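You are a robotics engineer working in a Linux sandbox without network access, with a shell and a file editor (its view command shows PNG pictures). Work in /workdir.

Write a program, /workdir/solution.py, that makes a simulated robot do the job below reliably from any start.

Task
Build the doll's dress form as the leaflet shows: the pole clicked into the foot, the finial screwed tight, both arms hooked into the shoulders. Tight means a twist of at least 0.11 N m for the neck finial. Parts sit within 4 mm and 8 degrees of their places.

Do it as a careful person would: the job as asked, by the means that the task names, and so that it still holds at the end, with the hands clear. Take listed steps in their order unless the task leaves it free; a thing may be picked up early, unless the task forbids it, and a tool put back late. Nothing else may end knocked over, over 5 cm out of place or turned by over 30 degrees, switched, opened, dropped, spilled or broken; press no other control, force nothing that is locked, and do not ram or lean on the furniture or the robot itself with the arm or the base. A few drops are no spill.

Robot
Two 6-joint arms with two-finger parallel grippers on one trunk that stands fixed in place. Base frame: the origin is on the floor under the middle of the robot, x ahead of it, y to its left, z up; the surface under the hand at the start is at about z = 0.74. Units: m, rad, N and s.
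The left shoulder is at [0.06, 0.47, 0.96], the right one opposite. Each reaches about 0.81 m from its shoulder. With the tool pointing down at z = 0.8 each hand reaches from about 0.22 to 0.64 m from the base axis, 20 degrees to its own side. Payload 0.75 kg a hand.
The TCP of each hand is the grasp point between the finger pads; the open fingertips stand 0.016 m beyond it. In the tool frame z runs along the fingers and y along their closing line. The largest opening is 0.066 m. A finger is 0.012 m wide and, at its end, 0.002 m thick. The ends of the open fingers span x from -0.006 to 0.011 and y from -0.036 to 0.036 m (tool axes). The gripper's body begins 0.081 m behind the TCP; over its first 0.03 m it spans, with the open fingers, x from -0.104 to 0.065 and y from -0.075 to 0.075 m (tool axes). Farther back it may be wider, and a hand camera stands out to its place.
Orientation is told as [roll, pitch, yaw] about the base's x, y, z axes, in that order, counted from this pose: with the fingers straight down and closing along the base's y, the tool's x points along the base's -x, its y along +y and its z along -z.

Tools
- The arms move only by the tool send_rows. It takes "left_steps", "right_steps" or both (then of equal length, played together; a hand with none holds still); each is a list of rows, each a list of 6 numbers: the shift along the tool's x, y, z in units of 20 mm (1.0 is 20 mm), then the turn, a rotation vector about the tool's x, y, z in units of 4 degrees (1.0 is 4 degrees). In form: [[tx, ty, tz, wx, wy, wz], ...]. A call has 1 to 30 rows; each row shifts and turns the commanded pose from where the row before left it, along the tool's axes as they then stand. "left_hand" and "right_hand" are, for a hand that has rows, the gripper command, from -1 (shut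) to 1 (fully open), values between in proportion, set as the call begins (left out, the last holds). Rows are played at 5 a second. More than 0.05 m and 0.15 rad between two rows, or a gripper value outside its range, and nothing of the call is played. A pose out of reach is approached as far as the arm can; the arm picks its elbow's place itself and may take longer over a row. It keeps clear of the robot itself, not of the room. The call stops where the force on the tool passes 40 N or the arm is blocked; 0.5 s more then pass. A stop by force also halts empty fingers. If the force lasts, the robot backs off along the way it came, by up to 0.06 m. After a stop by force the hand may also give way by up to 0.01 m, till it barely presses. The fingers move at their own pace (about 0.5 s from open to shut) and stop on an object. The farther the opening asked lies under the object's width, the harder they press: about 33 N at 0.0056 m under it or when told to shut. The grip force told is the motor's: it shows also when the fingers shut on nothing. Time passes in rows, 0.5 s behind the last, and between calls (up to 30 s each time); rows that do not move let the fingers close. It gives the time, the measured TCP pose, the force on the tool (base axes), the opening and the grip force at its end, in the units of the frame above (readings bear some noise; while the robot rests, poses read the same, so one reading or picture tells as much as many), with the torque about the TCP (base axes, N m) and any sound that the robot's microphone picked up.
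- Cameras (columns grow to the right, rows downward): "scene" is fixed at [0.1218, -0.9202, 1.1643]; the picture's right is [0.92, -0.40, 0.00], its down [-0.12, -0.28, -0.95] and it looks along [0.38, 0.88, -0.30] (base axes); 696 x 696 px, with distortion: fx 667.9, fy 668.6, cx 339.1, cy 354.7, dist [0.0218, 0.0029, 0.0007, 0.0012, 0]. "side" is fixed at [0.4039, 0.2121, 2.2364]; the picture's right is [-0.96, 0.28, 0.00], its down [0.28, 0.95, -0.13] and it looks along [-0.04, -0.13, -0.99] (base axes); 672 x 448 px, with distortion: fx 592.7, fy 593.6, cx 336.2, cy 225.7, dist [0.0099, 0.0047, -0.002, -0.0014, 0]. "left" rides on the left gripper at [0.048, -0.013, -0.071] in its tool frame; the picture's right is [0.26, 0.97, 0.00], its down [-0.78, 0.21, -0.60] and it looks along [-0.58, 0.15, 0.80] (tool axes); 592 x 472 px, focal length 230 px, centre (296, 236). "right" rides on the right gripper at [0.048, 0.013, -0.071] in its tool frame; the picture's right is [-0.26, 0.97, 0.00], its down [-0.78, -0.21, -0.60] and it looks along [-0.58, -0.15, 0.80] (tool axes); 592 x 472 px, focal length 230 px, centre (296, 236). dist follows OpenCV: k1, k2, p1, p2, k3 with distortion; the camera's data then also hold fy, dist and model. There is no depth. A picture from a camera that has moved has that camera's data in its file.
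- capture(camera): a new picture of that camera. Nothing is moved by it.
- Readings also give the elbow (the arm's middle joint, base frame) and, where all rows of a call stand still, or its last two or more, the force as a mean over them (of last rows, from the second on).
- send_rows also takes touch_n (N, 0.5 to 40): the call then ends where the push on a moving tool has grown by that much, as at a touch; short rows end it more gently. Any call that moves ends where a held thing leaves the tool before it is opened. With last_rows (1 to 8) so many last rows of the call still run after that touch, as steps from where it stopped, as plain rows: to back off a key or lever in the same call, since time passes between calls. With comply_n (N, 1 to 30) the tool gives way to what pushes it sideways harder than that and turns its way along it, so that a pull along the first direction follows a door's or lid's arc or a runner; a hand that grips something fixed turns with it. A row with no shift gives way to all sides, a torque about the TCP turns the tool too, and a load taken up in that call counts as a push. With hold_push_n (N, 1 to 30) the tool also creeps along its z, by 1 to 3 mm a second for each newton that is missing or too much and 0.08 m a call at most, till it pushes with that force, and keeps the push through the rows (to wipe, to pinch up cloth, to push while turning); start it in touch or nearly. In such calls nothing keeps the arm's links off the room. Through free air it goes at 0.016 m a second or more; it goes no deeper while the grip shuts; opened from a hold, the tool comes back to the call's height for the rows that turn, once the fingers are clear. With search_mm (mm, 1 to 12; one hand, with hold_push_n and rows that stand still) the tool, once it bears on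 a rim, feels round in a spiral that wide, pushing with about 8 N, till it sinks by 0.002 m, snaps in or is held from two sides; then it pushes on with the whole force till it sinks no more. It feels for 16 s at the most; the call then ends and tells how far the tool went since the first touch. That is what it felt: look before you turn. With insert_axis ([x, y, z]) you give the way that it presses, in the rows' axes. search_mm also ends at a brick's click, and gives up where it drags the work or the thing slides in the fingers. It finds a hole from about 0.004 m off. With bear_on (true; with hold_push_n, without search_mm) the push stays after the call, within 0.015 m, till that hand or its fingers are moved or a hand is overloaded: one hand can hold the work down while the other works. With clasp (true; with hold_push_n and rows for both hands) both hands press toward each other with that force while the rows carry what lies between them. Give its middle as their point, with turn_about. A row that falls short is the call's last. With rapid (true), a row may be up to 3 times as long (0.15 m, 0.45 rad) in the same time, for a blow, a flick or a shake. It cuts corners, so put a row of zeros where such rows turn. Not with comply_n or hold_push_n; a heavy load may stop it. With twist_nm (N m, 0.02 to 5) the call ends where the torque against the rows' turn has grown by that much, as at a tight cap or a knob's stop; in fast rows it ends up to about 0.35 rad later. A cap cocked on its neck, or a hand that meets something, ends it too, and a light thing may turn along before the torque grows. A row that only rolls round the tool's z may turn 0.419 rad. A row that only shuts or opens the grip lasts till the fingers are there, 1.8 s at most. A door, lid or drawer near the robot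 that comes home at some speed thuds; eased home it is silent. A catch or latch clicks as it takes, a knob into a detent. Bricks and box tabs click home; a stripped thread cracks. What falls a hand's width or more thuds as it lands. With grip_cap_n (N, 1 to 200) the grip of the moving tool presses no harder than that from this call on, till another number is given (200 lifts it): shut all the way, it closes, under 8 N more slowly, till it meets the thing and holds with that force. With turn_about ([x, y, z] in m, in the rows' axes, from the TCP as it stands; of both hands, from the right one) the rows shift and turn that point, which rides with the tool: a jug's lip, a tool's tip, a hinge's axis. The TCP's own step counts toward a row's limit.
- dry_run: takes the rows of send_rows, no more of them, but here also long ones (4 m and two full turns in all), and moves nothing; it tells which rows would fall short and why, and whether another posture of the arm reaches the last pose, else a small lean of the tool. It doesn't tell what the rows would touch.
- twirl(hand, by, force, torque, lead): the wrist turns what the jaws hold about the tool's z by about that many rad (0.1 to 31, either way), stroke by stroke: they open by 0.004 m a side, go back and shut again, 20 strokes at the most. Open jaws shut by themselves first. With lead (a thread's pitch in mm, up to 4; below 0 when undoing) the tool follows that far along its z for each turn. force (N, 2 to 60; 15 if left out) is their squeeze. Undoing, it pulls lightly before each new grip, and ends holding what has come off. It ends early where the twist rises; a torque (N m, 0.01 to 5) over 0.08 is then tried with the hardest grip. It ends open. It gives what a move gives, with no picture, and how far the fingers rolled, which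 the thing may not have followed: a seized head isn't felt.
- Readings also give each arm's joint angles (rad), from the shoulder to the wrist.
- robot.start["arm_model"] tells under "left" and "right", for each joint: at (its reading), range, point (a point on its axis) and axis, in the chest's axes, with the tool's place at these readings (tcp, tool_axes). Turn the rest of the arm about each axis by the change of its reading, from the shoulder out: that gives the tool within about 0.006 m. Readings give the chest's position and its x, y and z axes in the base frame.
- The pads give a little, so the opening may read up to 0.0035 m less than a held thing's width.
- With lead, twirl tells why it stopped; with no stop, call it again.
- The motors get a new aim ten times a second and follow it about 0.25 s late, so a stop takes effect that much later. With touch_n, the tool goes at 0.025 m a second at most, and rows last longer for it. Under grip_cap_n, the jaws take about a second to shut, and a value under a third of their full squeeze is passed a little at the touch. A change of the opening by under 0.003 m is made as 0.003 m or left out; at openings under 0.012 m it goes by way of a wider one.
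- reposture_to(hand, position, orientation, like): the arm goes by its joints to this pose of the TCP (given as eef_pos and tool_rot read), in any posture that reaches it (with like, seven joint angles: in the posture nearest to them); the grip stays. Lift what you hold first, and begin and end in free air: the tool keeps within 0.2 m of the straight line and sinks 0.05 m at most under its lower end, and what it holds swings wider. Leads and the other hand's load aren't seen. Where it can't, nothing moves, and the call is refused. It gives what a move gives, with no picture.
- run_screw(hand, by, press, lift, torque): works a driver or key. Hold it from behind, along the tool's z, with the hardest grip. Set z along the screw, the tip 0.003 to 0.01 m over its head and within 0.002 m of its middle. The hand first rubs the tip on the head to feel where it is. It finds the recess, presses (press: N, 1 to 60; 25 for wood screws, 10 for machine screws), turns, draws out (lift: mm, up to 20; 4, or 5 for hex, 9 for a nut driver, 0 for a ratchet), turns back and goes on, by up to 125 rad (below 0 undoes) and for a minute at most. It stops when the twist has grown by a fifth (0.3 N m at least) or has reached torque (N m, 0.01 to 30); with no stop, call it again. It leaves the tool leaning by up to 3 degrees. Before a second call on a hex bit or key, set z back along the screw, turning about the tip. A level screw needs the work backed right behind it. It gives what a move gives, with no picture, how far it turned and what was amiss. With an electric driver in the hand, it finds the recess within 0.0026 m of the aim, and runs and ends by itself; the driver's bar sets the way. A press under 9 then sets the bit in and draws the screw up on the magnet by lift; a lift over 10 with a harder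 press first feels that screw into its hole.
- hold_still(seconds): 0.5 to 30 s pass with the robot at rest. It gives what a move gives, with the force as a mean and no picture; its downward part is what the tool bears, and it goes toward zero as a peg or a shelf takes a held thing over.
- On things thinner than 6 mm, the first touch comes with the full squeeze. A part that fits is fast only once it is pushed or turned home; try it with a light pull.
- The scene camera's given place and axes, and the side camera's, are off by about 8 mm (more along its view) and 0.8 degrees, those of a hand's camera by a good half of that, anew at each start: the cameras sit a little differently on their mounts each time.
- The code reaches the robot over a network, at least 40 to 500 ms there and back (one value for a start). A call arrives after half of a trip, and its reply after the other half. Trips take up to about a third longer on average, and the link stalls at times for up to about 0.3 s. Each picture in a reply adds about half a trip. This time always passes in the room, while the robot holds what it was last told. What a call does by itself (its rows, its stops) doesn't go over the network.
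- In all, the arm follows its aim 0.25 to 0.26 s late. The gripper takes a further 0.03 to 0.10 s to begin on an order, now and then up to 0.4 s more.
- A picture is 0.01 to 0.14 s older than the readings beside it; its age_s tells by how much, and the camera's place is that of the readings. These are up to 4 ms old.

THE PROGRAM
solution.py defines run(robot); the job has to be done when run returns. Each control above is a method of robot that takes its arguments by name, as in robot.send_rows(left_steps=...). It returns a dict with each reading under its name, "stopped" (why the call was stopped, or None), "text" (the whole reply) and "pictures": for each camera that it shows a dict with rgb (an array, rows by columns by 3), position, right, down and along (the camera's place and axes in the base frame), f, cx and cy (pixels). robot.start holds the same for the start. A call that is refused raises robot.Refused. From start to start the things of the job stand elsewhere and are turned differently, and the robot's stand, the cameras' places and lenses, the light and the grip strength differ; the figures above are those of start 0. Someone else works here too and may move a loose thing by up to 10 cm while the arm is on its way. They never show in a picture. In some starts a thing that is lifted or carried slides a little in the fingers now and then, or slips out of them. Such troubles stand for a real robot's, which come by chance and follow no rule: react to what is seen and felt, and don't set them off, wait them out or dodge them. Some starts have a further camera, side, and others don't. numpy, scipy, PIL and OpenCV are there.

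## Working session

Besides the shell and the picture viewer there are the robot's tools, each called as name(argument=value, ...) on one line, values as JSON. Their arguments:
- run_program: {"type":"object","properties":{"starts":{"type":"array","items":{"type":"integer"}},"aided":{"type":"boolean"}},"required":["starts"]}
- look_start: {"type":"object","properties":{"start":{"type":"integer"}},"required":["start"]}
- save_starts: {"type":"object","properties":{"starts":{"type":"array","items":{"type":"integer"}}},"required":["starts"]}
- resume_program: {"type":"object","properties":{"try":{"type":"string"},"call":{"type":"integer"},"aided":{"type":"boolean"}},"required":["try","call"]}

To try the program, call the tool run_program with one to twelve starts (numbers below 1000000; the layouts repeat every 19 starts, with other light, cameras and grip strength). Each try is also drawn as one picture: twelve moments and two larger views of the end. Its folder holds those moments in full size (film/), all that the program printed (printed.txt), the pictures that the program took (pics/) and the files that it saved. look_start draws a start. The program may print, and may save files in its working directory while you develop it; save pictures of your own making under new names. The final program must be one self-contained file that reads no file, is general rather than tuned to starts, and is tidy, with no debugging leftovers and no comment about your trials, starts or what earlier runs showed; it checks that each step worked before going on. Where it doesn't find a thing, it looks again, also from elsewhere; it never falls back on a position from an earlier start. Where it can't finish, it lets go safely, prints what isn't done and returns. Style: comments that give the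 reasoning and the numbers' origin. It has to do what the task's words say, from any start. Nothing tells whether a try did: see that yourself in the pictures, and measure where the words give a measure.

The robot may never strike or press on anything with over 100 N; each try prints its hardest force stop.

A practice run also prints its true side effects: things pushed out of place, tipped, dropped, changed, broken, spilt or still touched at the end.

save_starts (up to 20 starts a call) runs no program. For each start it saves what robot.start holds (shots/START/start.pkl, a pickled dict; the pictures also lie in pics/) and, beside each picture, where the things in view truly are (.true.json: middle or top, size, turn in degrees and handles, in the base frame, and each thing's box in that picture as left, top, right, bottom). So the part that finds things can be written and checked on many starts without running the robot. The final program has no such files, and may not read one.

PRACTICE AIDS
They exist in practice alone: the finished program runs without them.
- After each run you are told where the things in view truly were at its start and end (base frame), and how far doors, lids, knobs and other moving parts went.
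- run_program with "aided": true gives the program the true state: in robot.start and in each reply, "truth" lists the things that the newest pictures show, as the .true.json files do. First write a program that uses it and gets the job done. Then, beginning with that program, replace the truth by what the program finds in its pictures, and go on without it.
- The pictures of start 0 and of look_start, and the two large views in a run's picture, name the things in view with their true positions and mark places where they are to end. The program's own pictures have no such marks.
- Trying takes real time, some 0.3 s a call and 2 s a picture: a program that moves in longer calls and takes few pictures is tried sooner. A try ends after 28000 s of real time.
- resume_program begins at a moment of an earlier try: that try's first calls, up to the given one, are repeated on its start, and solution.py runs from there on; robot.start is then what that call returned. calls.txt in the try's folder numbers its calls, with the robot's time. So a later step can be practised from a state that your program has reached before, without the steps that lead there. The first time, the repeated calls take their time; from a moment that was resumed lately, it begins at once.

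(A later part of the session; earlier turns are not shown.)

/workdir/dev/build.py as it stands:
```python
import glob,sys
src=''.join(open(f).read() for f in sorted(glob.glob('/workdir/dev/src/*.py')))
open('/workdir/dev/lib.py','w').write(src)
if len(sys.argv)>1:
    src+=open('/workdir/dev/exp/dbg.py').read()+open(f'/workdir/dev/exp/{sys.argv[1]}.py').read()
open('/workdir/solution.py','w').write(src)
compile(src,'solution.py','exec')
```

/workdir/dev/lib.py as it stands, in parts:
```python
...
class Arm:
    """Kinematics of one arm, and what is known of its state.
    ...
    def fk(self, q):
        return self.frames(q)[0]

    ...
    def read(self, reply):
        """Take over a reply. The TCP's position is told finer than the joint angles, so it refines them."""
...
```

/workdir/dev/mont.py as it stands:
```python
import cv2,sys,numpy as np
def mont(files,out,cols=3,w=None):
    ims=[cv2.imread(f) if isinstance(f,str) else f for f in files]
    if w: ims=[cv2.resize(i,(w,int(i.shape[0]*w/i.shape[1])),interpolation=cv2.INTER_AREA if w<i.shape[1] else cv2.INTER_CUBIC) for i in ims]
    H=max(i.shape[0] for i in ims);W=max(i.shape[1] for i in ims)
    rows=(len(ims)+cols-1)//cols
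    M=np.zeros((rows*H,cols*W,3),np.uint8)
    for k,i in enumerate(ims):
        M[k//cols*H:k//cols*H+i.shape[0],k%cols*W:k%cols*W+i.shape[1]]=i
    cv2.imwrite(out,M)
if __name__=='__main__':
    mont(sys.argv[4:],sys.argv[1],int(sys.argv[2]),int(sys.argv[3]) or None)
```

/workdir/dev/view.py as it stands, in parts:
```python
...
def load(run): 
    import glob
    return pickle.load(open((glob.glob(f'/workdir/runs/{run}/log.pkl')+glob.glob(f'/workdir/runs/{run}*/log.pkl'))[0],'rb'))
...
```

```bash
cd /workdir/dev; cat exp/dbg.py exp/full.py; cat view.py fv.py; ls /workdir/runs/028_start0
```

```text
# ---- dev only
import pickle,os,sys,time,traceback,copy
np.set_printoptions(precision=1,suppress=True,linewidth=200)
class Tap:
    def __init__(s,robot): s.r=robot;s.start=robot.start;s.Refused=robot.Refused;s.n=0;s.calls=[];s.truth=robot.start.get('truth');s.t=0;s.tag='';s.pic=None;s.moves=[];s.shots=[];s.fits=[]
    def __getattr__(s,k):
        if k.startswith('_'): raise AttributeError(k)
        def f(**a):
            s.n+=1;r=getattr(s.r,k)(**a)
            if r.get('truth'): s.truth=r['truth']
            if k=='capture': s.pic=r['pictures'][a['camera']]
            s.t=r.get('time_s',s.t)
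            if r.get('stopped'): say('STOPPED',r['stopped'])
            for l in r.get('text','').split('\n'):
                if not l.startswith(('left_','right_','chest','time_s','left joints','right joints','stop','the commanded')) and l.strip() and k not in('capture','dry_run'): say(l[:300])
            s.calls.append((k,a,{x:y if x!='pictures' else {c:{u:v for u,v in p.items() if u!='rgb'} for c,p in y.items()} for x,y in r.items() if x!='truth'}));return r
        return f
TAP=None
_follow,_look,_fit=Body.follow,Body.look,fit
def follow(s,arm,path,**k):
    q0=arm.q.copy();d,f=arm.droop.copy(),0;ok=_follow(s,arm,path,**k)
    TAP.moves.append(dict(n=TAP.n,arm=arm.name,q0=q0,q=arm.q.copy(),goal=path[-1]-arm.bias,droop=d,friction=f,force=arm.force,k=k,rows=len(path),gap=arm.gap,tag=TAP.tag,e=offset(arm.fk(path[-1]),arm.tool)));return ok
def look(s,arm,*a,**k):
    n=len(s.calibration.sights);v=_look(s,arm,*a,**k);v.i=len(TAP.shots)
    TAP.shots.append(dict(TAP.pic,cam=arm.name,tag=TAP.tag,T=v.camera,grid=len(s.calibration.sights)>n,q={a.name:a.q.copy() for a in s.arms},tool={a.name:a.tool for a in s.arms},gap={a.name:a.gap for a in s.arms},mount=arm.mount,truth=TAP.truth,n=TAP.n));return v
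def fit(shape,T,views,spread,pivot=np.zeros(3),held_by=None,solids=NO_SOLIDS,**k):
    out=_fit(shape,T,views,spread,pivot,held_by,solids,**k)
    if not QUIET and sys._getframe(2).f_code.co_name!='find': TAP.fits.append(dict(n=TAP.n,tag=TAP.tag,support=out[1],step=offset(T,out[0]),T=out[0],T0=T,spread=spread,pivot=pivot,held=held_by and held_by.name,shape=getattr(shape,'name','form'),views=[(getattr(v,'i',-1),edge_points(shape,v.tools[held_by]@out[0] if held_by else out[0],v,solids,pivot)[0].astype(np.float32)) for v in views]))
    return out
QUIET=False
Body.follow,Body.look=follow,look
def scene(tag='',cam='scene'):
    TAP.capture(camera=cam);TAP.shots.append(dict(TAP.pic,cam=cam,tag=tag,truth=TAP.truth,n=TAP.n))
def save(s):
    pickle.dump(dict(moves=TAP.moves,shots=TAP.shots,fits=TAP.fits,start=TAP.start,calls=TAP.calls,x=s.calibration.x,arms={a.name:dict(bias=a.bias,mount=a.mount) for a in s.arms}),open('log.pkl','wb'))
class _P(pickle.Pickler):
    def persistent_id(s,o):
        if isinstance(o,type) and o.__name__ in('Arm','Part','Shape','Calibration','View','Furnishing'): return o.__name__
        if o is TAP: return 'TAP'
    def reducer_override(s,o):
        if type(o).__name__ in('Arm','Part','Shape','Calibration','View','Furnishing'):
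            import copyreg
            return copyreg._reconstructor,(type(o),object,None),o.__dict__
        return NotImplemented
class _U(pickle.Unpickler):
    def persistent_load(s,k): return TAP if k=='TAP' else globals()[k]
def keep(s,name,**extra):
    d=dict(s.__dict__);d.pop('survey',0);d['reply']={k:v for k,v in s.reply.items() if k not in('pictures','truth')}
    with open(f'ck_{name}.pkl','wb') as f: _P(f).dump((d,extra,{k:v for k,v in TAP.start.items() if k!='pictures'},TAP.n,TAP.truth))
    say('CK',name)
def begin(robot,cls,path=None):
    global TAP
    TAP=Tap(robot)
    if path is None: b=cls(TAP);extra={}
    else:
        import glob
        d,extra,TAP.start,TAP.n,TAP.truth=_U(open(glob.glob('/workdir/runs/%s*/ck_%s.pkl'%path if '_' not in path[0] else '/workdir/runs/%s/ck_%s.pkl'%path)[0],'rb')).load()
        b=cls.__new__(cls);b.__dict__.update(d)
        for p,new in zip(b.parts,kit()): new.pose,new.seat,new.rest=p.pose,getattr(p,'seat',None),getattr(p,'rest',None);p.__dict__.update(new.__dict__)
    b.__dict__.update(extra.pop('_set',{}))
    for p in b.parts: p.shape.name=p.name
    return b,extra
NAMES={'foot':'dress form foot','pole':'square pole','sleeve':'pole sleeve','hip':'hip block','lower disc':'waist disc','upper disc':'waist disc','waist':'waist block','chest':'chest block','shoulder':'shoulder block','neck':'neck block','finial':'neck finial','first arm':'padded arm','second arm':'padded arm'}
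def things(truth=None):
    truth=truth or TAP.truth;d={}
    for x in (truth['things'] if isinstance(truth,dict) else truth): d.setdefault(x['name'],[]).append(x)
    return d
def tr(name): return ' '.join('%s y%.0f t%.0f'%(x['centre'],x['yaw'],x['tilt']) for x in things().get(NAMES[name],[]))
def from_truth(b,only=None):
    D=things()
    for p in b.parts:
        if only and p not in only: continue
        x=D[NAMES[p.name]][-1 if p.name in('upper disc','second arm') else 0];c=np.array(x['centre'])
        if p.name=='pole': p.pose=pose(c-[.129,0,0],rot([0,np.pi/2,0]))
        elif 'arm' in p.name: p.pose=pose(c+[-.0575,-.0125,-.001],rot([0,88*DEG,0])@rot(np.pi/2*Z))
        else: p.pose=pose(c-[0,0,x['size'][2]/2],rot(x['yaw']*DEG*Z))
def err(arm,T): return np.round(offset(T,arm.tool)*1e3,1)
def show(T): return '%s r%s'%((T[:3,3]*1e3).round(1),(rotvec(T)/DEG).round(1))

def say(*a):
    t=' '.join(map(str,a));open('dbg.txt','a').write('[%d %.0f] %s\n'%(TAP.n,TAP.t,t))
def spy(cls,name,after=None,before=None):
    f=getattr(cls,name)
    @functools.wraps(f)
    def g(s,*a,**k):
        if before: before(s,*a,**k)
        r=f(s,*a,**k)
        if after: after(s,r,*a,**k)
        return r
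    setattr(cls,name,g)
def rel(b,arm):
    p=arm.held;T=inv(b.place(p.seat))@arm.tool@p.pose
    return '%s r%s'%((apply(T,p.end)-p.end)*1e3,rotvec(T)/DEG)
def instrument():
    def tag(n):
        def f(s,p): TAP.tag=p.name;say('==',n,p.name)
        return f
    def done(n):
        def f(s,r,p):
            s.doubted=None;keep(s,n+'_'+p.name.split()[0]);say('done',TAP.truth and tr(p.name),'| foot',TAP.truth and tr('foot'),show(s.foot.pose))
        return f
    for n in('stand_pole','click_pole','thread','cap','tighten','hook'): spy(Job,n,done(n),tag(n))
    spy(Job,'prepare',lambda s,r,p,w:say('plan',r.arm.name,'w %.2f'%r.worth,'tilt %.0f'%(np.arccos(-r.grasp[2,2])/DEG),'az %.0f %.0f'%(heading((p.pose@r.grasp)[:3,2])/DEG,heading((r.way.entry@r.grasp)[:3,2])/DEG),'drop %.0f'%((r.way.end-s.place(r.way.seat))[2,3]*1e3)))
    spy(Job,'put',None,lambda s,a,T:say('put',a.held.name,show(T)))
    spy(Job,'pick',lambda s,r,p,a:say('picked gap %.1f'%(a.arm.gap*1e3),'from %.0f'%(a.gap*1e3)))
    spy(Job,'compare',lambda s,r,a,*x:say('compare',rel(s,a),'sup',np.round([f['support']*100 for f in TAP.fits[-6:]]),'F',a.force))
    spy(Job,'trim',lambda s,r,a,*x,**k:a.held and say('trim',r,rel(s,a)))
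    spy(Job,'leave',None,lambda s,a,*x:say('leave',rel(s,a),'F',a.force))
    spy(Job,'seated',lambda s,r,p,*x:say('seated',p.name,r,'%.2f'%TAP.fits[-1]['support'],TAP.fits[-1]['step']*1e3))
    spy(Job,'press',lambda s,r,a,f,p:say('press',f[2],a.force,s.sounds))
    spy(Job,'twist',lambda s,r:say('twist',r))
    spy(Job,'stroke',lambda s,r,*a,**k:say('stroke',r,'q6 %.2f'%s.left.q[5],'tq',s.reply['left_torque'][2],'gap',s.left.gap))
    spy(Job,'turn_form',lambda s,r,*a:say('turned',show(s.foot.pose),TAP.truth and tr('shoulder'),TAP.truth and tr('foot')))
    spy(Job,'search',lambda s,r,p:say('search',p.name,show(p.pose),TAP.truth and tr(p.name)))
    spy(Job,'survey',lambda s,r:say('survey missing',[p.name for p in s.parts if p.pose is None],len(s.calibration.sights)))
    spy(Job,'free_hands',None,lambda s:say('free_hands',(str(sys.exc_info()[1]),' '.join(f.name+':'+str(f.lineno) for f in traceback.extract_tb(sys.exc_info()[2]) if f.name!='g')) if sys.exc_info()[0] else ''))
NT=[];MAXT=3
def dev(robot,path=None,fix=None):
    instrument();b,_=begin(robot,Job,path)
    def limit(s):
        if sys.exc_info()[0]:
            NT.append(0)
            if len(NT)>MAXT: scene('end');raise KeyError('enough')
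    spy(Job,'free_hands',None,limit)
    try:
        if path: b.survey=lambda:b.__dict__.pop('survey')
        if fix: fix(b)
        b.build();b.free_hands()
    except BaseException as e: say(traceback.format_exc(-3));print(repr(e))
    print('left:',len(b.steps_left()),[p.name for _,p in b.steps_left()[:1]]);save(b)
def run(robot): dev(robot)
import sys,pickle,cv2,numpy as np
from mont import mont
def load(run): 
    import glob
    return pickle.load(open((glob.glob(f'/workdir/runs/{run}/log.pkl')+glob.glob(f'/workdir/runs/{run}*/log.pkl'))[0],'rb'))
def bgr(s): return np.ascontiguousarray(s['rgb'][...,::-1])
def label(im,t):
    cv2.putText(im,t,(4,16),0,0.55,(0,0,0),3);cv2.putText(im,t,(4,16),0,0.55,(0,255,255),1);return im
if __name__=='__main__':
    # view.py run idxs [cols] [crop x0,y0,x1,y1] [scale]
    L=load(sys.argv[1]);S=L['shots']
    if len(sys.argv)<3:
        print([(i,s['cam'],s['tag']) for i,s in enumerate(S)]);sys.exit()
    idx=eval(sys.argv[2]);cols=int(sys.argv[3]) if len(sys.argv)>3 else 3
    ims=[]
    for i in idx:
        im=bgr(S[i])
        if len(sys.argv)>4 and sys.argv[4]!='-':
            x0,y0,x1,y1=eval(sys.argv[4]);im=im[y0:y1,x0:x1]
        if len(sys.argv)>5: im=cv2.resize(im,None,fx=float(sys.argv[5]),fy=float(sys.argv[5]),interpolation=cv2.INTER_CUBIC)
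        ims.append(label(im.copy(),f"{i} {S[i]['cam']} {S[i]['tag']}"))
    mont(ims,'/workdir/pics/v.png',cols)
# fv.py RUN [fit idxs] cols size : overlay logged fits
from view import *
np.set_printoptions(precision=1,suppress=True,linewidth=200)
L=load(sys.argv[1]);F=L['fits'];S=L['shots']
if len(sys.argv)<3:
    for i,f in enumerate(F): print(i,f['n'],f['tag'],f['shape'],'%.2f'%f['support'],f['step']*1e3,[(a,len(b)) for a,b in f['views']])
    sys.exit()
size=int(sys.argv[4]) if len(sys.argv)>4 else 400;ims=[]
for i in eval(sys.argv[2]):
    for k,a in F[i]['views']:
        if k<0: continue
        r=a if len(a) else np.array([[0,0],[592,472.]]);c=(r.min(0)+r.max(0))/2;z=size/max(np.ptp(r,axis=0).max()*1.25,60)
        im=cv2.warpAffine((255*(bgr(S[k])/255.)**.8).astype(np.uint8),np.c_[np.eye(2)*z,size/2-z*c].astype(float),(size,size),flags=cv2.INTER_CUBIC)
        for p in (a-c)*z+size/2: cv2.circle(im,(int(p[0]*8),int(p[1]*8)),6,(255,255,0),-1,16,3)
        ims.append(label(im,'f%d s%d %s %s %.2f'%(i,k,S[k]['cam'][0],F[i]['shape'],F[i]['support'])))
mont(ims,'/workdir/pics/v.png',int(sys.argv[3]) if len(sys.argv)>3 else 4)
calls.txt
ck_click_pole_pole.pkl
ck_stand_pole_pole.pkl
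ck_thread_sleeve.pkl
dbg.txt
film
film.png
log.pkl
pics
printed.txt
solution.py
```

```bash
cd /workdir/runs; cut -c1-260 028_start0/dbg.txt | tail -50; cat 028_start0/printed.txt | tail -20
```

```text
[89 181] done [0.343, 0.073, 0.797] y91 t0 | foot [0.343, 0.073, 0.754] y-88 t0 [341.7  74.  738.5] r[ 0.6 -0.  89.6]
[89 181] == thread hip
[96 197] picked gap 55.6 from 66
[96 197] put hip [348. 652. 740.] r[  0.    0.  129.2]
[97 201] STOPPED stopped in row 16 (left hand): the force on the tool passed its limit at 40 N (the readings are from after the stop); the commanded pose is now the measured one
[98 202] free_hands ('the left hand was stopped on its way', 'build:1617 thread:1449 fetch:1343 prepare:1253 put:1281 travel:1053 follow:1660 follow:916')
[99 203] put hip [299.4 244.6 745.7] r[ 0.  -0.  90.1]
[112 236] seated sleeve True 0.60 [ 0.7  1.8 -0.7 -3.6 -4.5  2.1]
[119 250] search hip [300.6 246.2 744.6] r[ 0.   0.1 90.1] [0.3, 0.245, 0.768] y-90 t0
[119 250] == thread hip
[126 266] picked gap 55.6 from 66
[126 266] put hip [348. 652. 740.] r[  0.    0.  129.2]
[127 270] STOPPED stopped in row 16 (left hand): the force on the tool passed its limit at 40 N (the readings are from after the stop); the commanded pose is now the measured one
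[128 270] free_hands ('the left hand was stopped on its way', 'build:1617 thread:1449 fetch:1343 prepare:1253 put:1281 travel:1053 follow:1660 follow:916')
[129 272] put hip [299.9 244.8 745.9] r[-0.   0.1 90.2]
[141 299] seated sleeve True 0.62 [ 0.5  1.8 -1.  -4.  -3.4  1.6]
[148 313] search hip [300.3 246.  744.5] r[ 0.   0.1 90.3] [0.3, 0.245, 0.768] y-90 t0
[148 313] == thread hip
[155 329] picked gap 55.6 from 66
[155 329] put hip [348. 652. 740.] r[  0.    0.  129.2]
[156 333] STOPPED stopped in row 16 (left hand): the force on the tool passed its limit at 40 N (the readings are from after the stop); the commanded pose is now the measured one
[157 334] free_hands ('the left hand was stopped on its way', 'build:1617 thread:1449 fetch:1343 prepare:1253 put:1281 travel:1053 follow:1660 follow:916')
[158 335] put hip [299.6 244.1 745.5] r[-0.   0.2 90.6]
[170 362] seated sleeve True 0.64 [-0.3  2.3 -1.4 -4.7 -4.3 -2.8]
[177 376] search hip [301.2 245.6 744.3] r[ 0.   0.1 90.6] [0.301, 0.244, 0.768] y-89 t0
[177 376] == thread hip
[180 383] Traceback (most recent call last):
  File "solution.py", line 1726, in g
    r=f(s,*a,**k)
  File "solution.py", line 1262, in pick
    self.refit(part, [self.look(arm)])               # someone may have moved it meanwhile
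    ~~~~~~~~~~^^^^^^^^^^^^^^^^^^^^^^^^
  File "solution.py", line 1141, in refit
    raise Lost("the %s has moved" % part.name)
<run_path>.Lost: the hip has moved

During handling of the above exception, another exception occurred:

Traceback (most recent call last):
  File "solution.py", line 1625, in build
    self.free_hands()
    ~~~~~~~~~~~~~~~^^
  File "solution.py", line 1725, in g
    if before: before(s,*a,**k)
               ~~~~~~^^^^^^^^^^
  File "solution.py", line 1762, in limit
    if len(NT)>MAXT: scene('end');raise KeyError('enough')
                                  ^^^^^^^^^^^^^^^^^^^^^^^^
KeyError: 'enough'

Trouble: the left hand was stopped on its way.
Trouble: the left hand was stopped on its way.
Trouble: the left hand was stopped on its way.
Trouble: the hip has moved.
KeyError('enough')
left: 11 ['hip']
```

```bash
cd /workdir/runs; cut -c1-230 028_start1/dbg.txt
```

```text
[28 47] survey missing [] 28
[28 47] == stand_pole pole
[28 47] plan right w 0.29 tilt 70 az 174 -1 drop 0
[34 70] picked gap 9.2 from 30
[39 82] compare [-0.9 -1.6 25.2] r[ 0.2  0.  -0.3] sup [66. 77. 96. 52. 82. 77.] F [-1.4 -5.  -1.2]
[41 86] trim True [ 0.   0.4 21.2] r[ 0.3  0.1 -0.1]
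[46 91] compare [ 3.2  1.  25.1] r[ 0.7 -1.2  0.3] sup [77. 85. 78. 52. 87. 74.] F [ 2.   2.6 -2.3]
[47 93] trim True [ 0.5 -0.6 24.5] r[-0.4 -0.1  0.4]
[52 98] compare [ 3.9  0.  25.7] r[ 0.2 -1.8  0.1] sup [87. 87. 87. 55. 85. 81.] F [ 0.2  2.5 -2.9]
[55 103] trim True [ 0.3  1.  22.3] r[0. 0. 0.]
[60 108] compare [ 3.1  1.  25.6] r[ 0.3 -1.3  0.2] sup [87. 84. 87. 81. 82. 78.] F [-1.3 -3.4 -0.8]
[62 112] trim True [ 0.4 -2.1 22.1] r[-0.2 -0.1  0.1]
[66 118] CK stand_pole_pole
[66 118] done [0.429, 0.011, 0.879] y-88 t0 | foot [0.43, 0.01, 0.754] y-90 t0 [427.    7.2 738.5] r[ 0.4  0.3 89.3]
[66 118] == click_pole pole
[69 123] press -6.0 [-1.9  1.5  3.7] 
[70 124] press -10.0 [ 1.3 -1.   6.9] 
[71 125] press -14.0 [ 5.8 -2.9 11. ] 
[72 126] press -18.0 [-8.5  2.  17.3] 
[73 128] heard: snap
[73 128] press -21.0 [ 4.8 -0.4 16. ] snap
[81 145] CK click_pole_pole
[81 145] done [0.349, 0.053, 0.878] y-89 t0 | foot [0.349, 0.053, 0.754] y-90 t0 [346.8  49.1 739.1] r[ 0.4  0.3 89.2]
[81 145] == thread sleeve
[81 145] plan right w 0.26 tilt 55 az 72 90 drop 0
[88 159] picked gap 27.5 from 48
[94 175] compare [  1.7  -0.5 243.2] r[ 0.4 -0.9  1.5] sup [82. 82. 82. 87. 86. 72.] F [5.4 7.4 2.3]
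[96 179] trim True [ -2.1  -0.2 236. ] r[-0.2  0.4  0. ]
[99 188] leave [ 0.3 -0.3  0.1] r[-0.1  0.  -0.2] F [-2.6 -2.5 -0.8]
[103 192] seated sleeve True 0.80 [ 0.3 -0.  -0.6 -5.4 -1.  -0.1]
[103 192] CK thread_sleeve
[103 192] done [0.349, 0.052, 0.797] y1 t0 | foot [0.349, 0.053, 0.754] y-90 t0 [344.6  51.4 740.3] r[ 0.4  0.3 89.2]
[103 192] == thread hip
[103 192] plan left w 0.15 tilt 55 az -90 -91 drop 0
[111 210] picked gap 56.8 from 66
[117 225] compare [ -1.7   0.9 193. ] r[-0.4 -0.1 -0. ] sup [92. 92. 92. 93. 92. 71.] F [-0.4  0.8 -1.3]
[118 227] trim True [  0.    1.6 189.5] r[0.2 0.3 0.1]
[121 236] leave [-0.6 -0.6  2.2] r[-0.1  0.   0.3] F [-1.9  1.4 -0.5]
[125 239] seated hip True 0.87 [ 0.9 -0.6  0.4 -2.7 -9.   5.9]
[125 239] CK thread_hip
[125 239] done [0.349, 0.053, 0.845] y-90 t0 | foot [0.349, 0.053, 0.754] y-90 t0 [345.2  53.3 739.9] r[ 0.4  0.3 89.2]
[125 239] == thread lower disc
[125 239] plan left w 0.15 tilt 35 az -141 -91 drop 36
[133 254] picked gap 44.5 from 66
[137 261] compare [  1.6   1.  146.2] r[ 0.2 -0.8  0.7] sup [91. 91. 90. 76. 86. 69.] F [ 2.4 -2.   0.3]
[138 263] trim True [  0.8   1.5 142.4] r[ 0.  -0.1 -0.1]
[141 270] leave [-0.5  0.2 35.1] r[ 0. -0. -0.] F [ 2.5 -2.4  1.3]
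[145 273] seated lower disc True 0.83 [-0.3  0.4  0.3  1.8 -8.1  3.7]
[145 273] CK thread_lower
[145 273] done [0.349, 0.052, 0.872] y90 t0 [0.404, 0.433, 0.744] y-176 t0 | foot [0.349, 0.053, 0.754] y-90 t0 [346.3  51.8 739.5] r[ 0.4  0.3 89.2]
[145 273] == thread waist
[145 273] plan left w 0.43 tilt 50 az -90 -91 drop 0
[152 286] picked gap 43.9 from 65
[156 292] compare [ -0.3  -0.1 137.7] r[-0.6 -0.3 -0.4] sup [79. 78. 76. 95. 86. 63.] F [-1.2  2.2  0.4]
[157 295] trim True [  0.1   0.6 135.2] r[0.1 0.1 0.1]
[160 302] leave [-0.9 -0.8  0.4] r[-0.3  0.1 -0.1] F [-3.1  1.8  0.7]
[164 306] seated waist True 0.71 [ 0.1 -0.7  0.2 -4.3 -6.8  6.9]
[164 306] CK thread_waist
[164 306] done [0.349, 0.052, 0.891] y-91 t0 | foot [0.349, 0.053, 0.754] y-90 t0 [345.6  52.5 740.1] r[ 0.4  0.3 89.2]
[164 306] == thread upper disc
[164 306] plan left w 0.12 tilt 0 az -156 173 drop 12
[169 317] STOPPED stopped in row 3 (left hand): the force on the tool passed its limit at 45 N (the readings are from after the stop); the commanded pose is now the measured one
[170 318] free_hands ('the left hand was stopped on its way', 'build:1617 thread:1449 fetch:1346 pick:1267 trim:944 follow:1660 follow:916')
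[179 336] seated waist True 0.78 [  0.1   0.    0.2  11.8  -5.7 -17.5]
[179 336] seated upper disc False 0.37 [  0.1  -0.2   0.3  16.6  -3.5 -11.8]
[186 350] search upper disc [402.2 433.6 738.4] r[-0.   0.1  4.4] [0.349, 0.052, 0.872] y90 t0 [0.404, 0.433, 0.744] y-176 t0
[186 350] == thread upper disc
[193 367] picked gap 44.5 from 53
[193 367] put upper disc [460. 444. 740.] r[0.  0.  6.2]
[199 376] plan left w 0.21 tilt 5 az 6 -94 drop 12
[206 387] picked gap 44.5 from 53
[211 399] compare [ -0.5  -2.8 110.1] r[ 0.6 -0.6 -1.3] sup [81. 76. 78. 63. 73. 75.] F [ 5.2 -8.6  2.3]
[212 401] trim True [ -0.1  -0.3 104.9] r[-0.2  0.2 -0.1]
[215 408] leave [ 1.1 -0.3 12. ] r[-0.  -0.2 -0.1] F [ 2.2 -6.2  2. ]
[219 411] seated upper disc True 0.86 [ -1.3  -1.   -0.7   6.8  15.  -18. ]
[219 411] CK thread_upper
[219 411] done [0.349, 0.052, 0.872] y90 t0 [0.349, 0.052, 0.909] y91 t0 | foot [0.349, 0.053, 0.754] y-90 t0 [347.1  52.2 740.6] r[ 0.4  0.4 91.8]
[219 411] == thread chest
[219 411] plan left w 0.47 tilt 20 az -90 -90 drop 0
[227 426] picked gap 56.1 from 66
[232 435] compare [ -1.2  -0.7 102.2] r[0.1 0.3 0.1] sup [89. 89. 89. 96. 92. 80.] F [ 3.3 -3.6 -1.1]
[236 441] trim True [-0.4  0.4 97.4] r[0.1 0.  0.3]
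[239 448] leave [-1.  -0.7  0.4] r[-0.1  0.1 -0. ] F [-3.3  4.1 -1. ]
[243 452] seated chest True 0.80 [ 0.2 -0.9 -0.6 -8.5  1.  -2. ]
[243 452] CK thread_chest
[243 452] done [0.35, 0.053, 0.932] y-88 t0 | foot [0.349, 0.053, 0.754] y-90 t0 [346.1  52.  740.6] r[ 0.4  0.4 91.8]
[243 452] == thread shoulder
[243 452] plan left w 0.39 tilt 10 az 27 -91 drop 0
[250 468] picked gap 57.1 from 66
[256 485] compare [ 0.5 -0.3 65.4] r[ 0.3 -0.3  0.4] sup [89. 89. 89. 92. 90. 75.] F [-3.5  3.7 -6.3]
[257 487] trim True [ 0.7 -0.4 60.2] r[-0.1  0.1 -0. ]
[260 493] leave [0.8 0.2 0.6] r[-0.1 -0.  -0.2] F [ 0.8 -3.5  3.4]
[264 497] seated shoulder True 0.64 [-0.6 -0.4 -0.2 10.5 -6.3 -4.3]
[264 497] CK thread_shoulder
[264 497] done [0.349, 0.053, 0.96] y-88 t0 | foot [0.349, 0.053, 0.754] y-90 t0 [346.5  51.9 739.5] r[ 0.4  0.4 91.8]
[264 497] == thread neck
[264 497] plan right w 0.36 tilt 35 az -33 17 drop 0
[272 513] picked gap 35.4 from 55
[278 528] compare [-0.2 -1.4 46.2] r[-0.  -0.6 -0.6] sup [94. 94. 95. 90. 93. 66.] F [ 6.8 19.6  8.1]
[279 530] trim True [-0.2  0.1 42.3] r[ 0.  -0.1  0. ]
[282 536] leave [ 0.2 -0.1 -0. ] r[-0.3  0.   0.1] F [0.9 4.7 3.2]
[286 539] seated neck True 0.89 [ 0.6 -0.2 -0.5 -7.3 -1.6  1.9]
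[286 539] CK thread_neck
[286 539] done [0.349, 0.052, 0.982] y92 t0 | foot [0.349, 0.053, 0.754] y-90 t0 [345.1  52.3 740.9] r[ 0.4  0.4 91.8]
[286 539] == cap finial
[286 539] plan right w 0.46 tilt 40 az -15 17 drop 0
[292 552] picked gap 30.3 from 52
[298 568] compare [ 1.2 -0.4 18.1] r[ 1.2 -0.2 -0.8] sup [62. 64. 67. 84. 69. 66.] F [ 5.4 15.7  4.8]
[299 571] trim True [ 0.3 -0.1  9.2] r[0.  0.  0.1]
[300 573] leave [0.3 0.2 0.1] r[-0.1 -0.3  0.1] F [-1.8 -4.5 -2.4]
[304 576] seated finial True 0.67 [ -0.2   0.2  -0.7 -17.1   0.4  -1. ]
[304 576] CK cap_finial
[304 576] done [0.349, 0.053, 1.016] y-56 t0 | foot [0.349, 0.053, 0.754] y-90 t0 [345.2  52.2 740.9] r[ 0.4  0.4 91.8]
[304 576] == tighten finial
[317 613] stroke True q6 -2.69 tq 0.03 gap 0.0197
[324 628] stroke True q6 -2.69 tq 0.03 gap 0.0194
[331 643] stroke True q6 -2.69 tq 0.03 gap 0.0194
[338 658] stroke True q6 -2.69 tq 0.02 gap 0.0197
[342 668] stroke True q6 -2.69 tq 0.01 gap 0.0194
[346 679] stroke True q6 -2.69 tq 0.04 gap 0.0194
[353 694] stroke True q6 -2.69 tq -0.02 gap 0.0194
[360 709] stroke True q6 -2.69 tq 0.11 gap 0.0197
[366 724] STOPPED stopped in row 8 (left hand): the torque grew by the amount asked; the commanded pose is now the measured one
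[367 725] stroke False q6 -0.09 tq -0.03 gap 0.0194
[369 728] twist 0.16
[373 734] STOPPED stopped in row 3 (left hand): the torque grew by the amount asked; the commanded pose is now the measured one
[374 735] stroke False q6 2.52 tq 0.23 gap 0.0194
[376 738] twist 0.15
[380 744] STOPPED stopped in row 3 (left hand): the torque grew by the amount asked; the commanded pose is now the measured one
[381 745] stroke False q6 2.56 tq 0.16 gap 0.0194
[383 748] twist 0.19
[390 754] seated finial True 0.68 [0.2 1.5 1.5 6.5 9.5 3.1]
[390 754] CK tighten_finial
[390 754] done [0.349, 0.053, 1.009] y-156 t0 | foot [0.349, 0.053, 0.754] y-92 t0 [344.2  51.5 738.8] r[ 0.3  0.4 89.2]
[390 754] == hook first arm
[396 771] stroke True q6 1.16 tq 0.09 gap 0.0194
[400 779] free_hands ('the form has moved', 'build:1617 hook:1547 turn_form:1539 refit_form:1152')
[414 807] search first arm [ 306.1 -320.3  752.4] r[61.7 72.1 62.7] [0.365, -0.223, 0.753] y-90 t88 [0.365, -0.308, 0.753] y-90 t88
[414 807] == hook first arm
[414 807] turned [348.2  52.4 739.7] r[  0.5  -0.  -11.3] [0.349, 0.053, 0.959] y-91 t0 [0.35, 0.053, 0.754] y-93 t0
[414 807] plan right w 0.18 tilt 70 az -155 79 drop 0
[425 830] picked gap 19.0 from 41
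[430 845] free_hands ('the form has moved', 'build:1617 hook:1551 compare:1307 refit_form:1152')
[431 847] put first arm [ 304.7 -321.   753.7] r[61.3 72.7 62.7]
[446 888] seated first arm False 0.10 [-0.   0.2 -0.8 -5.1  2.1  0.1]
[453 902] search first arm [ 307.  -316.4  752. ] r[61.  71.9 62.5] [0.367, -0.218, 0.753] y-90 t88 [0.367, -0.304, 0.753] y-90 t88
[453 902] == hook first arm
[457 913] Traceback (most recent call last):
  File "solution.py", line 1533, in turn_form
    self.reach_ball()
    ~~~~~~~~~~~~~~~^^
  File "solution.py", line 1474, in reach_ball
    self.refit_form([self.look(self.left)])
    ~~~~~~~~~~~~~~~^^^^^^^^^^^^^^^^^^^^^^^^
  File "solution.py", line 1152, in refit_form
    raise Lost("the form has moved")
<run_path>.Lost: the form has moved

During handling of the above exception, another exception occurred:

Traceback (most recent call last):
  File "solution.py", line 1625, in build
    self.free_hands()
    ~~~~~~~~~~~~~~~^^
  File "solution.py", line 1725, in g
    if before: before(s,*a,**k)
               ~~~~~~^^^^^^^^^^
  File "solution.py", line 1762, in limit
    if len(NT)>MAXT: scene('end');raise KeyError('enough')
                                  ^^^^^^^^^^^^^^^^^^^^^^^^
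KeyError: 'enough'
```

```bash
cd /workdir/dev; cat > tl.py <<'E'
# tl.py RUN names... : truth over time
from view import *
L=load(sys.argv[1]);last=None
lo=int(sys.argv[2]);names=sys.argv[3:]
for i,s in enumerate(L['shots']):
    t=s.get('truth')
    if not t or s['n']<lo: continue
    t=t['things'] if isinstance(t,dict) else t
    row=' | '.join('%s %s y%.0f t%.0f'%(x['name'][:8],x['centre'],x['yaw'],x['tilt']) for x in t if any(n in x['name'] for n in names))
    if row!=last: print(i,s['n'],s['cam'],row)
    last=row
E
python3 tl.py 028_start1 300 finial foot shoulder; sed -n '360,402p' /workdir/runs/028_start1/calls.txt | cut -c1-150
```

```text
61 303 left dress fo [0.349, 0.053, 0.754] y-90 t0 | shoulder [0.349, 0.052, 0.96] y-88 t0 | neck fin [0.349, 0.053, 1.016] y-56 t0
63 311 left dress fo [0.349, 0.053, 0.754] y-90 t0 | shoulder [0.349, 0.053, 0.96] y-88 t0 | neck fin [0.349, 0.053, 1.016] y-56 t0
64 388 right dress fo [0.349, 0.053, 0.754] y-92 t0 | shoulder [0.349, 0.053, 0.959] y-90 t0 | neck fin [0.349, 0.053, 1.009] y-156 t0
68 400 left dress fo [0.35, 0.053, 0.754] y-93 t0 | shoulder [0.349, 0.053, 0.959] y-91 t0 | neck fin [0.35, 0.053, 1.009] y-163 t0
360 709.1 s send_rows
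361 710.5 s send_rows
362 714.0 s send_rows
363 715.5 s send_rows
364 717.0 s send_rows
365 719.3 s send_rows
366 723.8 s send_rows
367 724.8 s reposture_to
368 726.6 s send_rows
369 727.8 s hold_still
370 729.1 s send_rows
371 731.4 s send_rows
372 733.4 s send_rows
373 734.5 s send_rows
374 735.4 s reposture_to
375 737.3 s send_rows
376 738.5 s hold_still
377 739.8 s send_rows
378 740.8 s send_rows
379 743.0 s send_rows
380 744.0 s send_rows
381 745.0 s reposture_to
382 746.9 s send_rows
383 748.1 s hold_still
384 749.4 s send_rows
385 751.1 s send_rows
386 752.3 s send_rows
387 754.2 s send_rows
388 754.4 s capture
389 754.7 s capture
390 754.9 s capture
391 761.0 s send_rows
392 763.5 s send_rows
393 763.7 s capture
394 765.9 s send_rows
395 768.0 s send_rows
396 771.3 s send_rows
397 772.4 s send_rows
398 774.0 s send_rows
399 779.2 s send_rows
400 779.4 s capture
401 780.8 s send_rows
402 781.9 s send_rows
```

```bash
cd /workdir/runs; cut -c1-230 028_start2/dbg.txt | grep -v -e CK -e 'seated .* True' -e picked | sed -n '1,200p' | cut -c1-200 | tail -95
```

```text
[414 796] compare [ 1.7  2.1 41.5] r[-0.2 -0.5  0.1] sup [92. 90. 90. 98. 93. 66.] F [0.9 2.7 0.5]
[415 799] trim True [-0.4  0.7 40.4] r[-0.5  0.3 -0.1]
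[421 807] compare [-0.7 -0.4 47.8] r[ 0.1 -0.1  0.4] sup [89. 88. 90. 93. 91. 67.] F [-2.4 -5.2 -0.4]
[423 811] trim True [ 0.1 -0.2 42.2] r[ 0.  -0.1  0.2]
[429 819] compare [-1.8 -1.9 42.1] r[-0.3  0.1 -0.4] sup [85. 85. 85. 93. 88. 67.] F [ -6.5 -15.3  -8.2]
[433 826] trim True [-0.8  2.  40.8] r[ 0.7 -0.4  0. ]
[436 832] leave [1.8 0.1 6.6] r[ 0.9 -0.1 -0.6] F [ 5.9  9.9 10.2]
[440 836] done [0.348, 0.053, 0.982] y3 t0 | foot [0.348, 0.053, 0.754] y-89 t0 [342.3  52.8 738.2] r[ 0.4  0.3 90.9]
[440 836] == cap finial
[440 836] plan right w 0.41 tilt 35 az 75 107 drop 0
[456 870] compare [-1.3  0.2 13.7] r[0.9 1.8 0.1] sup [69. 68. 68. 83. 72. 85.] F [2.1 2.6 1.9]
[458 874] trim True [-0.4  0.3 10.5] r[0.  0.1 0. ]
[459 876] leave [-0.6  0.3  0.5] r[ 0.2 -0.1 -0.2] F [8.3 9.1 2.5]
[463 880] done [0.348, 0.053, 1.016] y-61 t0 | foot [0.348, 0.053, 0.754] y-89 t0 [343.   52.8 738.7] r[ 0.4  0.3 90.9]
[463 880] == tighten finial
[471 904] stroke True q6 -2.68 tq -0.01 gap 0.0193
[478 919] stroke True q6 -2.70 tq 0.06 gap 0.0177
[485 935] stroke True q6 -2.69 tq 0.02 gap 0.0193
[490 947] stroke True q6 -2.69 tq 0.05 gap 0.0196
[497 963] stroke True q6 -2.68 tq 0.01 gap 0.0193
[504 978] stroke True q6 -2.68 tq 0.03 gap 0.0193
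[511 994] stroke True q6 -2.68 tq 0.1 gap 0.0196
[518 1011] STOPPED stopped in row 10 (left hand): the torque grew by the amount asked; the commanded pose is now the measured one
[519 1012] stroke False q6 -0.56 tq 0.13 gap 0.0193
[521 1015] twist 0.06
[528 1027] STOPPED stopped in row 2 (left hand): the torque grew by the amount asked; the commanded pose is now the measured one
[529 1028] stroke False q6 2.60 tq 0.09 gap 0.0177
[531 1031] twist 0.12
[538 1042] STOPPED stopped in row 2 (left hand): the torque grew by the amount asked; the commanded pose is now the measured one
[539 1043] stroke False q6 2.58 tq 0.12 gap 0.0193
[541 1046] twist 0.14
[546 1053] STOPPED stopped in row 3 (left hand): the torque grew by the amount asked; the commanded pose is now the measured one
[547 1054] stroke False q6 2.49 tq 0.0 gap 0.0193
[549 1058] twist 0.13
[553 1064] STOPPED stopped in row 3 (left hand): the torque grew by the amount asked; the commanded pose is now the measured one
[554 1064] stroke False q6 2.57 tq 0.0 gap 0.0196
[556 1068] twist 0.13
[562 1077] STOPPED stopped in row 3 (left hand): the torque grew by the amount asked; the commanded pose is now the measured one
[563 1078] stroke False q6 2.48 tq 0.13 gap 0.0184
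[565 1081] twist 0.16
[572 1091] STOPPED stopped in row 3 (left hand): the torque grew by the amount asked; the commanded pose is now the measured one
[573 1092] stroke False q6 2.53 tq 0.07 gap 0.0184
[575 1096] twist 0.17
[577 1098] free_hands ('the finial does not get tight', 'build:1617 tighten:1513')
[587 1126] == tighten finial
[600 1161] STOPPED stopped in row 3 (left hand): the torque grew by the amount asked; the commanded pose is now the measured one
[601 1162] stroke False q6 2.56 tq 0.09 gap 0.0193
[603 1166] twist 0.08
[610 1176] STOPPED stopped in row 3 (left hand): the torque grew by the amount asked; the commanded pose is now the measured one
[611 1177] stroke False q6 2.49 tq -0.01 gap 0.0193
[613 1180] twist 0.14
[617 1186] STOPPED stopped in row 3 (left hand): the torque grew by the amount asked; the commanded pose is now the measured one
[618 1187] stroke False q6 2.55 tq 0.02 gap 0.0193
[620 1190] twist 0.11
[624 1196] STOPPED stopped in row 3 (left hand): the torque grew by the amount asked; the commanded pose is now the measured one
[625 1197] stroke False q6 2.01 tq 0.02 gap 0.0191
[627 1200] twist 0.14
[632 1208] STOPPED stopped in row 3 (left hand): the torque grew by the amount asked; the commanded pose is now the measured one
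[633 1209] stroke False q6 2.53 tq -0.07 gap 0.0193
[635 1212] twist 0.11
[639 1218] STOPPED stopped in row 3 (left hand): the torque grew by the amount asked; the commanded pose is now the measured one
[640 1219] stroke False q6 2.52 tq 0.09 gap 0.0193
[642 1222] twist 0.14
[649 1234] STOPPED stopped in row 3 (left hand): the torque grew by the amount asked; the commanded pose is now the measured one
[650 1234] stroke False q6 2.46 tq 0.13 gap 0.0184
[652 1238] twist 0.17
[658 1247] STOPPED stopped in row 2 (left hand): the torque grew by the amount asked; the commanded pose is now the measured one
[659 1248] stroke False q6 2.58 tq 0.02 gap 0.0196
[661 1251] twist 0.11
[667 1261] STOPPED stopped in row 6 (left hand): the held thing left the tool; the commanded pose is now the measured one
[668 1262] stroke False q6 0.84 tq 0.04 gap 0.0
[670 1265] twist 0.03
[677 1276] Traceback (most recent call last):
  File "solution.py", line 1502, in tighten
    free = self.stroke(STROKE, 0.4, twist_nm=0.14)
  File "solution.py", line 1726, in g
    r=f(s,*a,**k)
  File "solution.py", line 1482, in stroke
    raise Lost("the finial was missed")
<run_path>.Lost: the finial was missed

During handling of the above exception, another exception occurred:

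Traceback (most recent call last):
  File "solution.py", line 1625, in build
    self.free_hands()
    ~~~~~~~~~~~~~~~^^
  File "solution.py", line 1725, in g
    if before: before(s,*a,**k)
               ~~~~~~^^^^^^^^^^
  File "solution.py", line 1762, in limit
    if len(NT)>MAXT: scene('end');raise KeyError('enough')
                                  ^^^^^^^^^^^^^^^^^^^^^^^^
KeyError: 'enough'
```

```bash
cd /workdir/dev; ls -t exp | head -30; ls /workdir/runs | tr '\n' ' '; cat > tq.py <<'E'
from view import *
import lib
L=load(sys.argv[1]);lo,hi=int(sys.argv[2]),int(sys.argv[3])
np.set_printoptions(precision=2,suppress=True,linewidth=200)
A=lib.Arm('left',L['start'])
for i,(k,a,r) in enumerate(L['calls']):
    n=i+1
    if lo<=n<=hi and 'left_torque' in r:
        A.read(r);T=A.fk(A.q)
        rows=np.array(a.get('left_steps',[[0]*6]))
        print(n,k[:6],'%.1f'%r['time_s'],'roll %.2f'%(rows[:,5].sum()*0.0698),'q6 %.3f'%A.q[5],'tq',r['left_torque'],'ax %.3f'%(-np.array(r['left_torque'])@T[:3,2]),'F',r['left_force'],'gap',r['left_finger_gap'],'g',r['left_grip_force'],'R',r['right_torque'][2],'STOP' if r['stopped'] else '')
E
python3 build.py >/dev/null; python3 tq.py 028_start1 340 398; python3 build.py full
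```

```text
dbg.py
full.py
e8.py
e7.py
e6.py
e5.py
e4.py
e3.py
e2.py
e1.py
002_start3 003_start0 004_start0 005_start0 005_start15 005_start7 006_start15 006_start7 007_start7 008_start0 009_start0 010_start0 011_start0 012_start0 013_start0 014_start0 015_start0 016_start0 017_start0 018_start0 019_start0 020_start0 021_start0 022_start0 023_start0 024_start0 025_start1 025_start10 025_start13 025_start15 025_start2 025_start3 025_start5 025_start8 026_start0 026_start1 026_start13 026_start2 027_start0 027_start1 027_start13 027_start2 028_start0 028_start1 028_start13 028_start2 340 send_r 662.9 roll -5.40 q6 2.693 tq [-0.26, -0.24, -0.01] ax 0.002 F [-8.0, 11.2, -7.8] gap 0.0337 g 0.0 R 0.0 
341 send_r 664.9 roll 0.00 q6 2.695 tq [-0.29, -0.26, 0.02] ax 0.033 F [-11.3, 16.3, -6.6] gap 0.0194 g 23.1 R -0.01 
342 send_r 668.4 roll 5.40 q6 -2.688 tq [-0.02, -0.21, 0.01] ax 0.013 F [-2.8, 2.0, 0.0] gap 0.0194 g 22.8 R -0.01 
343 send_r 669.7 roll 0.00 q6 -2.700 tq [-0.04, 0.09, 0.0] ax 0.000 F [-0.4, 1.5, -3.0] gap 0.0343 g 0.0 R 0.0 
344 send_r 673.4 roll -5.40 q6 2.697 tq [-0.07, -0.15, -0.05] ax -0.046 F [-3.7, 2.9, -2.2] gap 0.0343 g 0.1 R 0.02 
345 send_r 675.6 roll 0.00 q6 2.697 tq [0.33, 0.21, 0.03] ax 0.016 F [6.8, -9.7, 6.0] gap 0.0194 g 21.9 R -0.01 
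346 send_r 679.1 roll 5.40 q6 -2.686 tq [-0.24, -0.33, 0.04] ax 0.053 F [-7.9, 12.0, -5.5] gap 0.0194 g 21.5 R 0.0 
347 send_r 680.4 roll 0.00 q6 -2.698 tq [0.24, 0.22, 0.0] ax -0.011 F [0.1, -2.2, -0.2] gap 0.0343 g 0.0 R -0.01 
348 send_r 683.9 roll -5.40 q6 2.684 tq [0.21, 0.18, 0.01] ax 0.000 F [6.2, -9.8, 5.5] gap 0.0343 g 0.1 R 0.01 
349 send_r 685.4 roll -0.00 q6 2.698 tq [0.24, 0.24, 0.02] ax 0.010 F [4.8, -8.3, 3.5] gap 0.0343 g 0.3 R -0.03 
350 send_r 686.8 roll -0.00 q6 2.698 tq [0.09, 0.04, 0.04] ax 0.036 F [2.5, -4.5, 0.2] gap 0.0343 g 0.0 R 0.02 
351 send_r 688.3 roll -0.00 q6 2.698 tq [0.24, 0.19, -0.01] ax -0.020 F [2.1, -2.3, 0.7] gap 0.0343 g 0.1 R -0.01 
352 send_r 690.4 roll 0.00 q6 2.698 tq [0.25, 0.22, 0.01] ax -0.000 F [1.2, -3.5, 0.0] gap 0.0194 g 22.7 R -0.01 
353 send_r 694.2 roll 5.40 q6 -2.686 tq [0.23, 0.32, -0.02] ax -0.031 F [7.2, -9.8, 3.2] gap 0.0194 g 22.8 R 0.02 
354 send_r 695.5 roll 0.00 q6 -2.697 tq [0.19, 0.15, 0.07] ax 0.062 F [5.1, -7.2, 2.1] gap 0.0343 g 0.1 R 0.04 
355 send_r 699.1 roll -5.40 q6 2.693 tq [0.26, 0.07, -0.04] ax -0.051 F [7.9, -13.1, 6.3] gap 0.0343 g 0.0 R 0.0 
356 send_r 700.6 roll -0.00 q6 2.700 tq [-0.29, -0.16, -0.06] ax -0.049 F [-10.4, 14.4, -9.2] gap 0.0343 g 0.0 R 0.0 
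357 send_r 702.1 roll 0.00 q6 2.702 tq [-0.28, -0.16, -0.06] ax -0.049 F [-7.4, 11.7, -7.4] gap 0.0343 g 0.1 R 0.02 
358 send_r 703.5 roll 0.00 q6 2.702 tq [0.11, 0.17, -0.02] ax -0.025 F [0.9, -1.1, 2.2] gap 0.0343 g 0.2 R 0.02 
359 send_r 705.6 roll 0.00 q6 2.702 tq [-0.01, -0.01, 0.06] ax 0.060 F [2.0, -3.1, 1.1] gap 0.0197 g 23.3 R 0.04 
360 send_r 709.1 roll 5.40 q6 -2.686 tq [0.02, -0.07, 0.11] ax 0.110 F [-4.9, 6.9, -0.8] gap 0.0197 g 23.4 R 0.05 
361 send_r 710.5 roll 0.00 q6 -2.700 tq [-0.28, -0.18, 0.02] ax 0.032 F [-9.6, 12.6, -8.4] gap 0.0337 g 0.1 R 0.12 
362 send_r 714.0 roll -5.40 q6 2.688 tq [-0.18, -0.13, 0.01] ax 0.017 F [-5.3, 7.0, -4.7] gap 0.0337 g 0.1 R 0.01 
363 send_r 715.5 roll -0.00 q6 2.697 tq [-0.3, -0.23, -0.03] ax -0.018 F [-3.7, 4.9, -3.8] gap 0.0337 g 0.1 R 0.03 
364 send_r 717.0 roll -0.00 q6 2.700 tq [-0.28, -0.16, -0.03] ax -0.019 F [-8.9, 11.6, -8.5] gap 0.0337 g 0.0 R 0.02 
365 send_r 719.3 roll 0.00 q6 2.700 tq [-0.19, -0.3, 0.01] ax 0.020 F [-7.9, 12.9, -4.5] gap 0.0194 g 21.6 R -0.06 
366 send_r 723.8 roll 5.40 q6 -0.091 tq [-0.3, -0.17, -0.23] ax -0.218 F [-7.8, 11.5, -1.8] gap 0.0194 g 22.1 R -0.01 STOP
367 repost 724.8 roll 0.00 q6 -0.086 tq [-0.3, -0.22, -0.03] ax -0.017 F [-7.7, 11.4, -2.6] gap 0.0194 g 22.2 R -0.13 
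368 send_r 726.6 roll 0.30 q6 -0.377 tq [-0.13, -0.06, 0.21] ax 0.215 F [3.7, -5.5, 1.1] gap 0.0194 g 21.2 R -0.16 
369 hold_s 727.8 roll 0.00 q6 -0.380 tq [-0.01, -0.11, 0.16] ax 0.161 F [2.9, -5.6, 0.9] gap 0.0194 g 21.2 R -0.09 
370 send_r 729.1 roll 0.00 q6 -0.387 tq [-0.28, -0.14, 0.03] ax 0.041 F [-2.1, 2.5, -3.3] gap 0.0343 g 0.0 R -0.05 
371 send_r 731.4 roll -3.09 q6 2.690 tq [0.18, 0.0, 0.06] ax 0.054 F [3.6, -5.8, 1.9] gap 0.0343 g 0.0 R -0.07 
372 send_r 733.4 roll 0.00 q6 2.698 tq [0.3, 0.05, 0.0] ax -0.011 F [5.4, -7.2, 4.3] gap 0.0194 g 22.8 R -0.1 
373 send_r 734.5 roll 5.40 q6 2.508 tq [0.0, -0.12, -0.06] ax -0.059 F [-1.2, 1.7, 0.1] gap 0.0194 g 22.7 R 0.03 STOP
374 repost 735.4 roll 0.00 q6 2.522 tq [0.32, 0.26, 0.23] ax 0.217 F [11.8, -19.1, 12.4] gap 0.0194 g 22.8 R -0.05 
375 send_r 737.3 roll 0.30 q6 2.225 tq [-0.28, -0.24, 0.21] ax 0.221 F [-4.7, 4.7, -0.1] gap 0.0194 g 22.4 R -0.17 
376 hold_s 738.5 roll 0.00 q6 2.220 tq [-0.3, -0.26, 0.15] ax 0.162 F [-3.1, 5.8, -0.2] gap 0.0194 g 22.7 R -0.05 
377 send_r 739.8 roll 0.00 q6 2.217 tq [-0.28, -0.19, 0.07] ax 0.081 F [-6.3, 9.4, -7.1] gap 0.0343 g 0.0 R -0.07 
378 send_r 740.8 roll -0.49 q6 2.691 tq [0.18, -0.01, -0.01] ax -0.016 F [4.7, -5.9, 1.5] gap 0.0343 g 0.0 R 0.0 
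379 send_r 743.0 roll 0.00 q6 2.700 tq [0.24, -0.02, 0.0] ax -0.008 F [5.1, -8.8, 4.0] gap 0.0194 g 22.3 R -0.03 
380 send_r 744.0 roll 5.40 q6 2.543 tq [-0.04, -0.26, -0.04] ax -0.037 F [-0.1, 1.4, -0.3] gap 0.0194 g 22.6 R 0.12 STOP
381 repost 745.0 roll 0.00 q6 2.555 tq [0.31, 0.27, 0.16] ax 0.148 F [13.0, -18.9, 12.0] gap 0.0194 g 22.3 R -0.05 
382 send_r 746.9 roll 0.30 q6 2.260 tq [-0.08, -0.12, 0.22] ax 0.223 F [-1.6, 2.1, -0.2] gap 0.0194 g 22.3 R -0.09 
383 hold_s 748.1 roll 0.00 q6 2.257 tq [-0.1, -0.11, 0.19] ax 0.194 F [-2.3, 1.9, 0.1] gap 0.0194 g 22.2 R -0.06 
384 send_r 749.4 roll 0.00 q6 2.248 tq [0.28, 0.2, 0.01] ax -0.001 F [7.1, -9.4, 4.7] gap 0.0343 g 0.0 R 0.03 
385 send_r 751.1 roll -0.01 q6 2.248 tq [-0.33, -0.18, 0.0] ax 0.012 F [-11.3, 16.7, -10.9] gap 0.0343 g 0.1 R -0.03 
386 send_r 752.3 roll 0.00 q6 2.248 tq [-0.27, -0.16, -0.02] ax -0.010 F [-10.1, 15.5, -10.7] gap 0.0343 g 0.0 R -0.11 
387 send_r 754.2 roll 0.00 q6 2.248 tq [-0.23, -0.17, -0.01] ax -0.002 F [-7.8, 11.4, -7.7] gap 0.0343 g 0.1 R -0.01 
391 send_r 761.0 roll 0.00 q6 2.248 tq [-0.13, -0.12, -0.01] ax -0.005 F [-4.5, 6.1, -3.9] gap 0.0343 g 0.0 R -0.03 
392 send_r 763.5 roll -0.45 q6 2.697 tq [0.02, 0.06, -0.02] ax -0.021 F [-0.3, 2.0, -1.7] gap 0.0343 g 0.0 R -0.06 
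394 send_r 765.9 roll 0.00 q6 2.702 tq [0.08, 0.07, 0.0] ax -0.003 F [4.2, -6.7, 1.4] gap 0.0343 g 0.1 R -0.02 
395 send_r 768.0 roll 0.00 q6 2.702 tq [0.31, 0.27, -0.01] ax -0.023 F [12.0, -18.0, 7.5] gap 0.019 g 22.8 R 0.02 
396 send_r 771.3 roll 1.56 q6 1.162 tq [-0.33, -0.12, 0.09] ax 0.103 F [-0.2, -0.1, 0.7] gap 0.0194 g 23.3 R 0.06 
397 send_r 772.4 roll 0.00 q6 1.145 tq [-0.05, -0.03, -0.01] ax -0.008 F [-1.2, 1.8, -2.9] gap 0.0343 g 0.1 R 0.02 
398 send_r 774.0 roll -0.00 q6 1.145 tq [-0.26, -0.15, -0.04] ax -0.030 F [-11.4, 17.3, -11.0] gap 0.0343 g 0.0 R 0.05 
```

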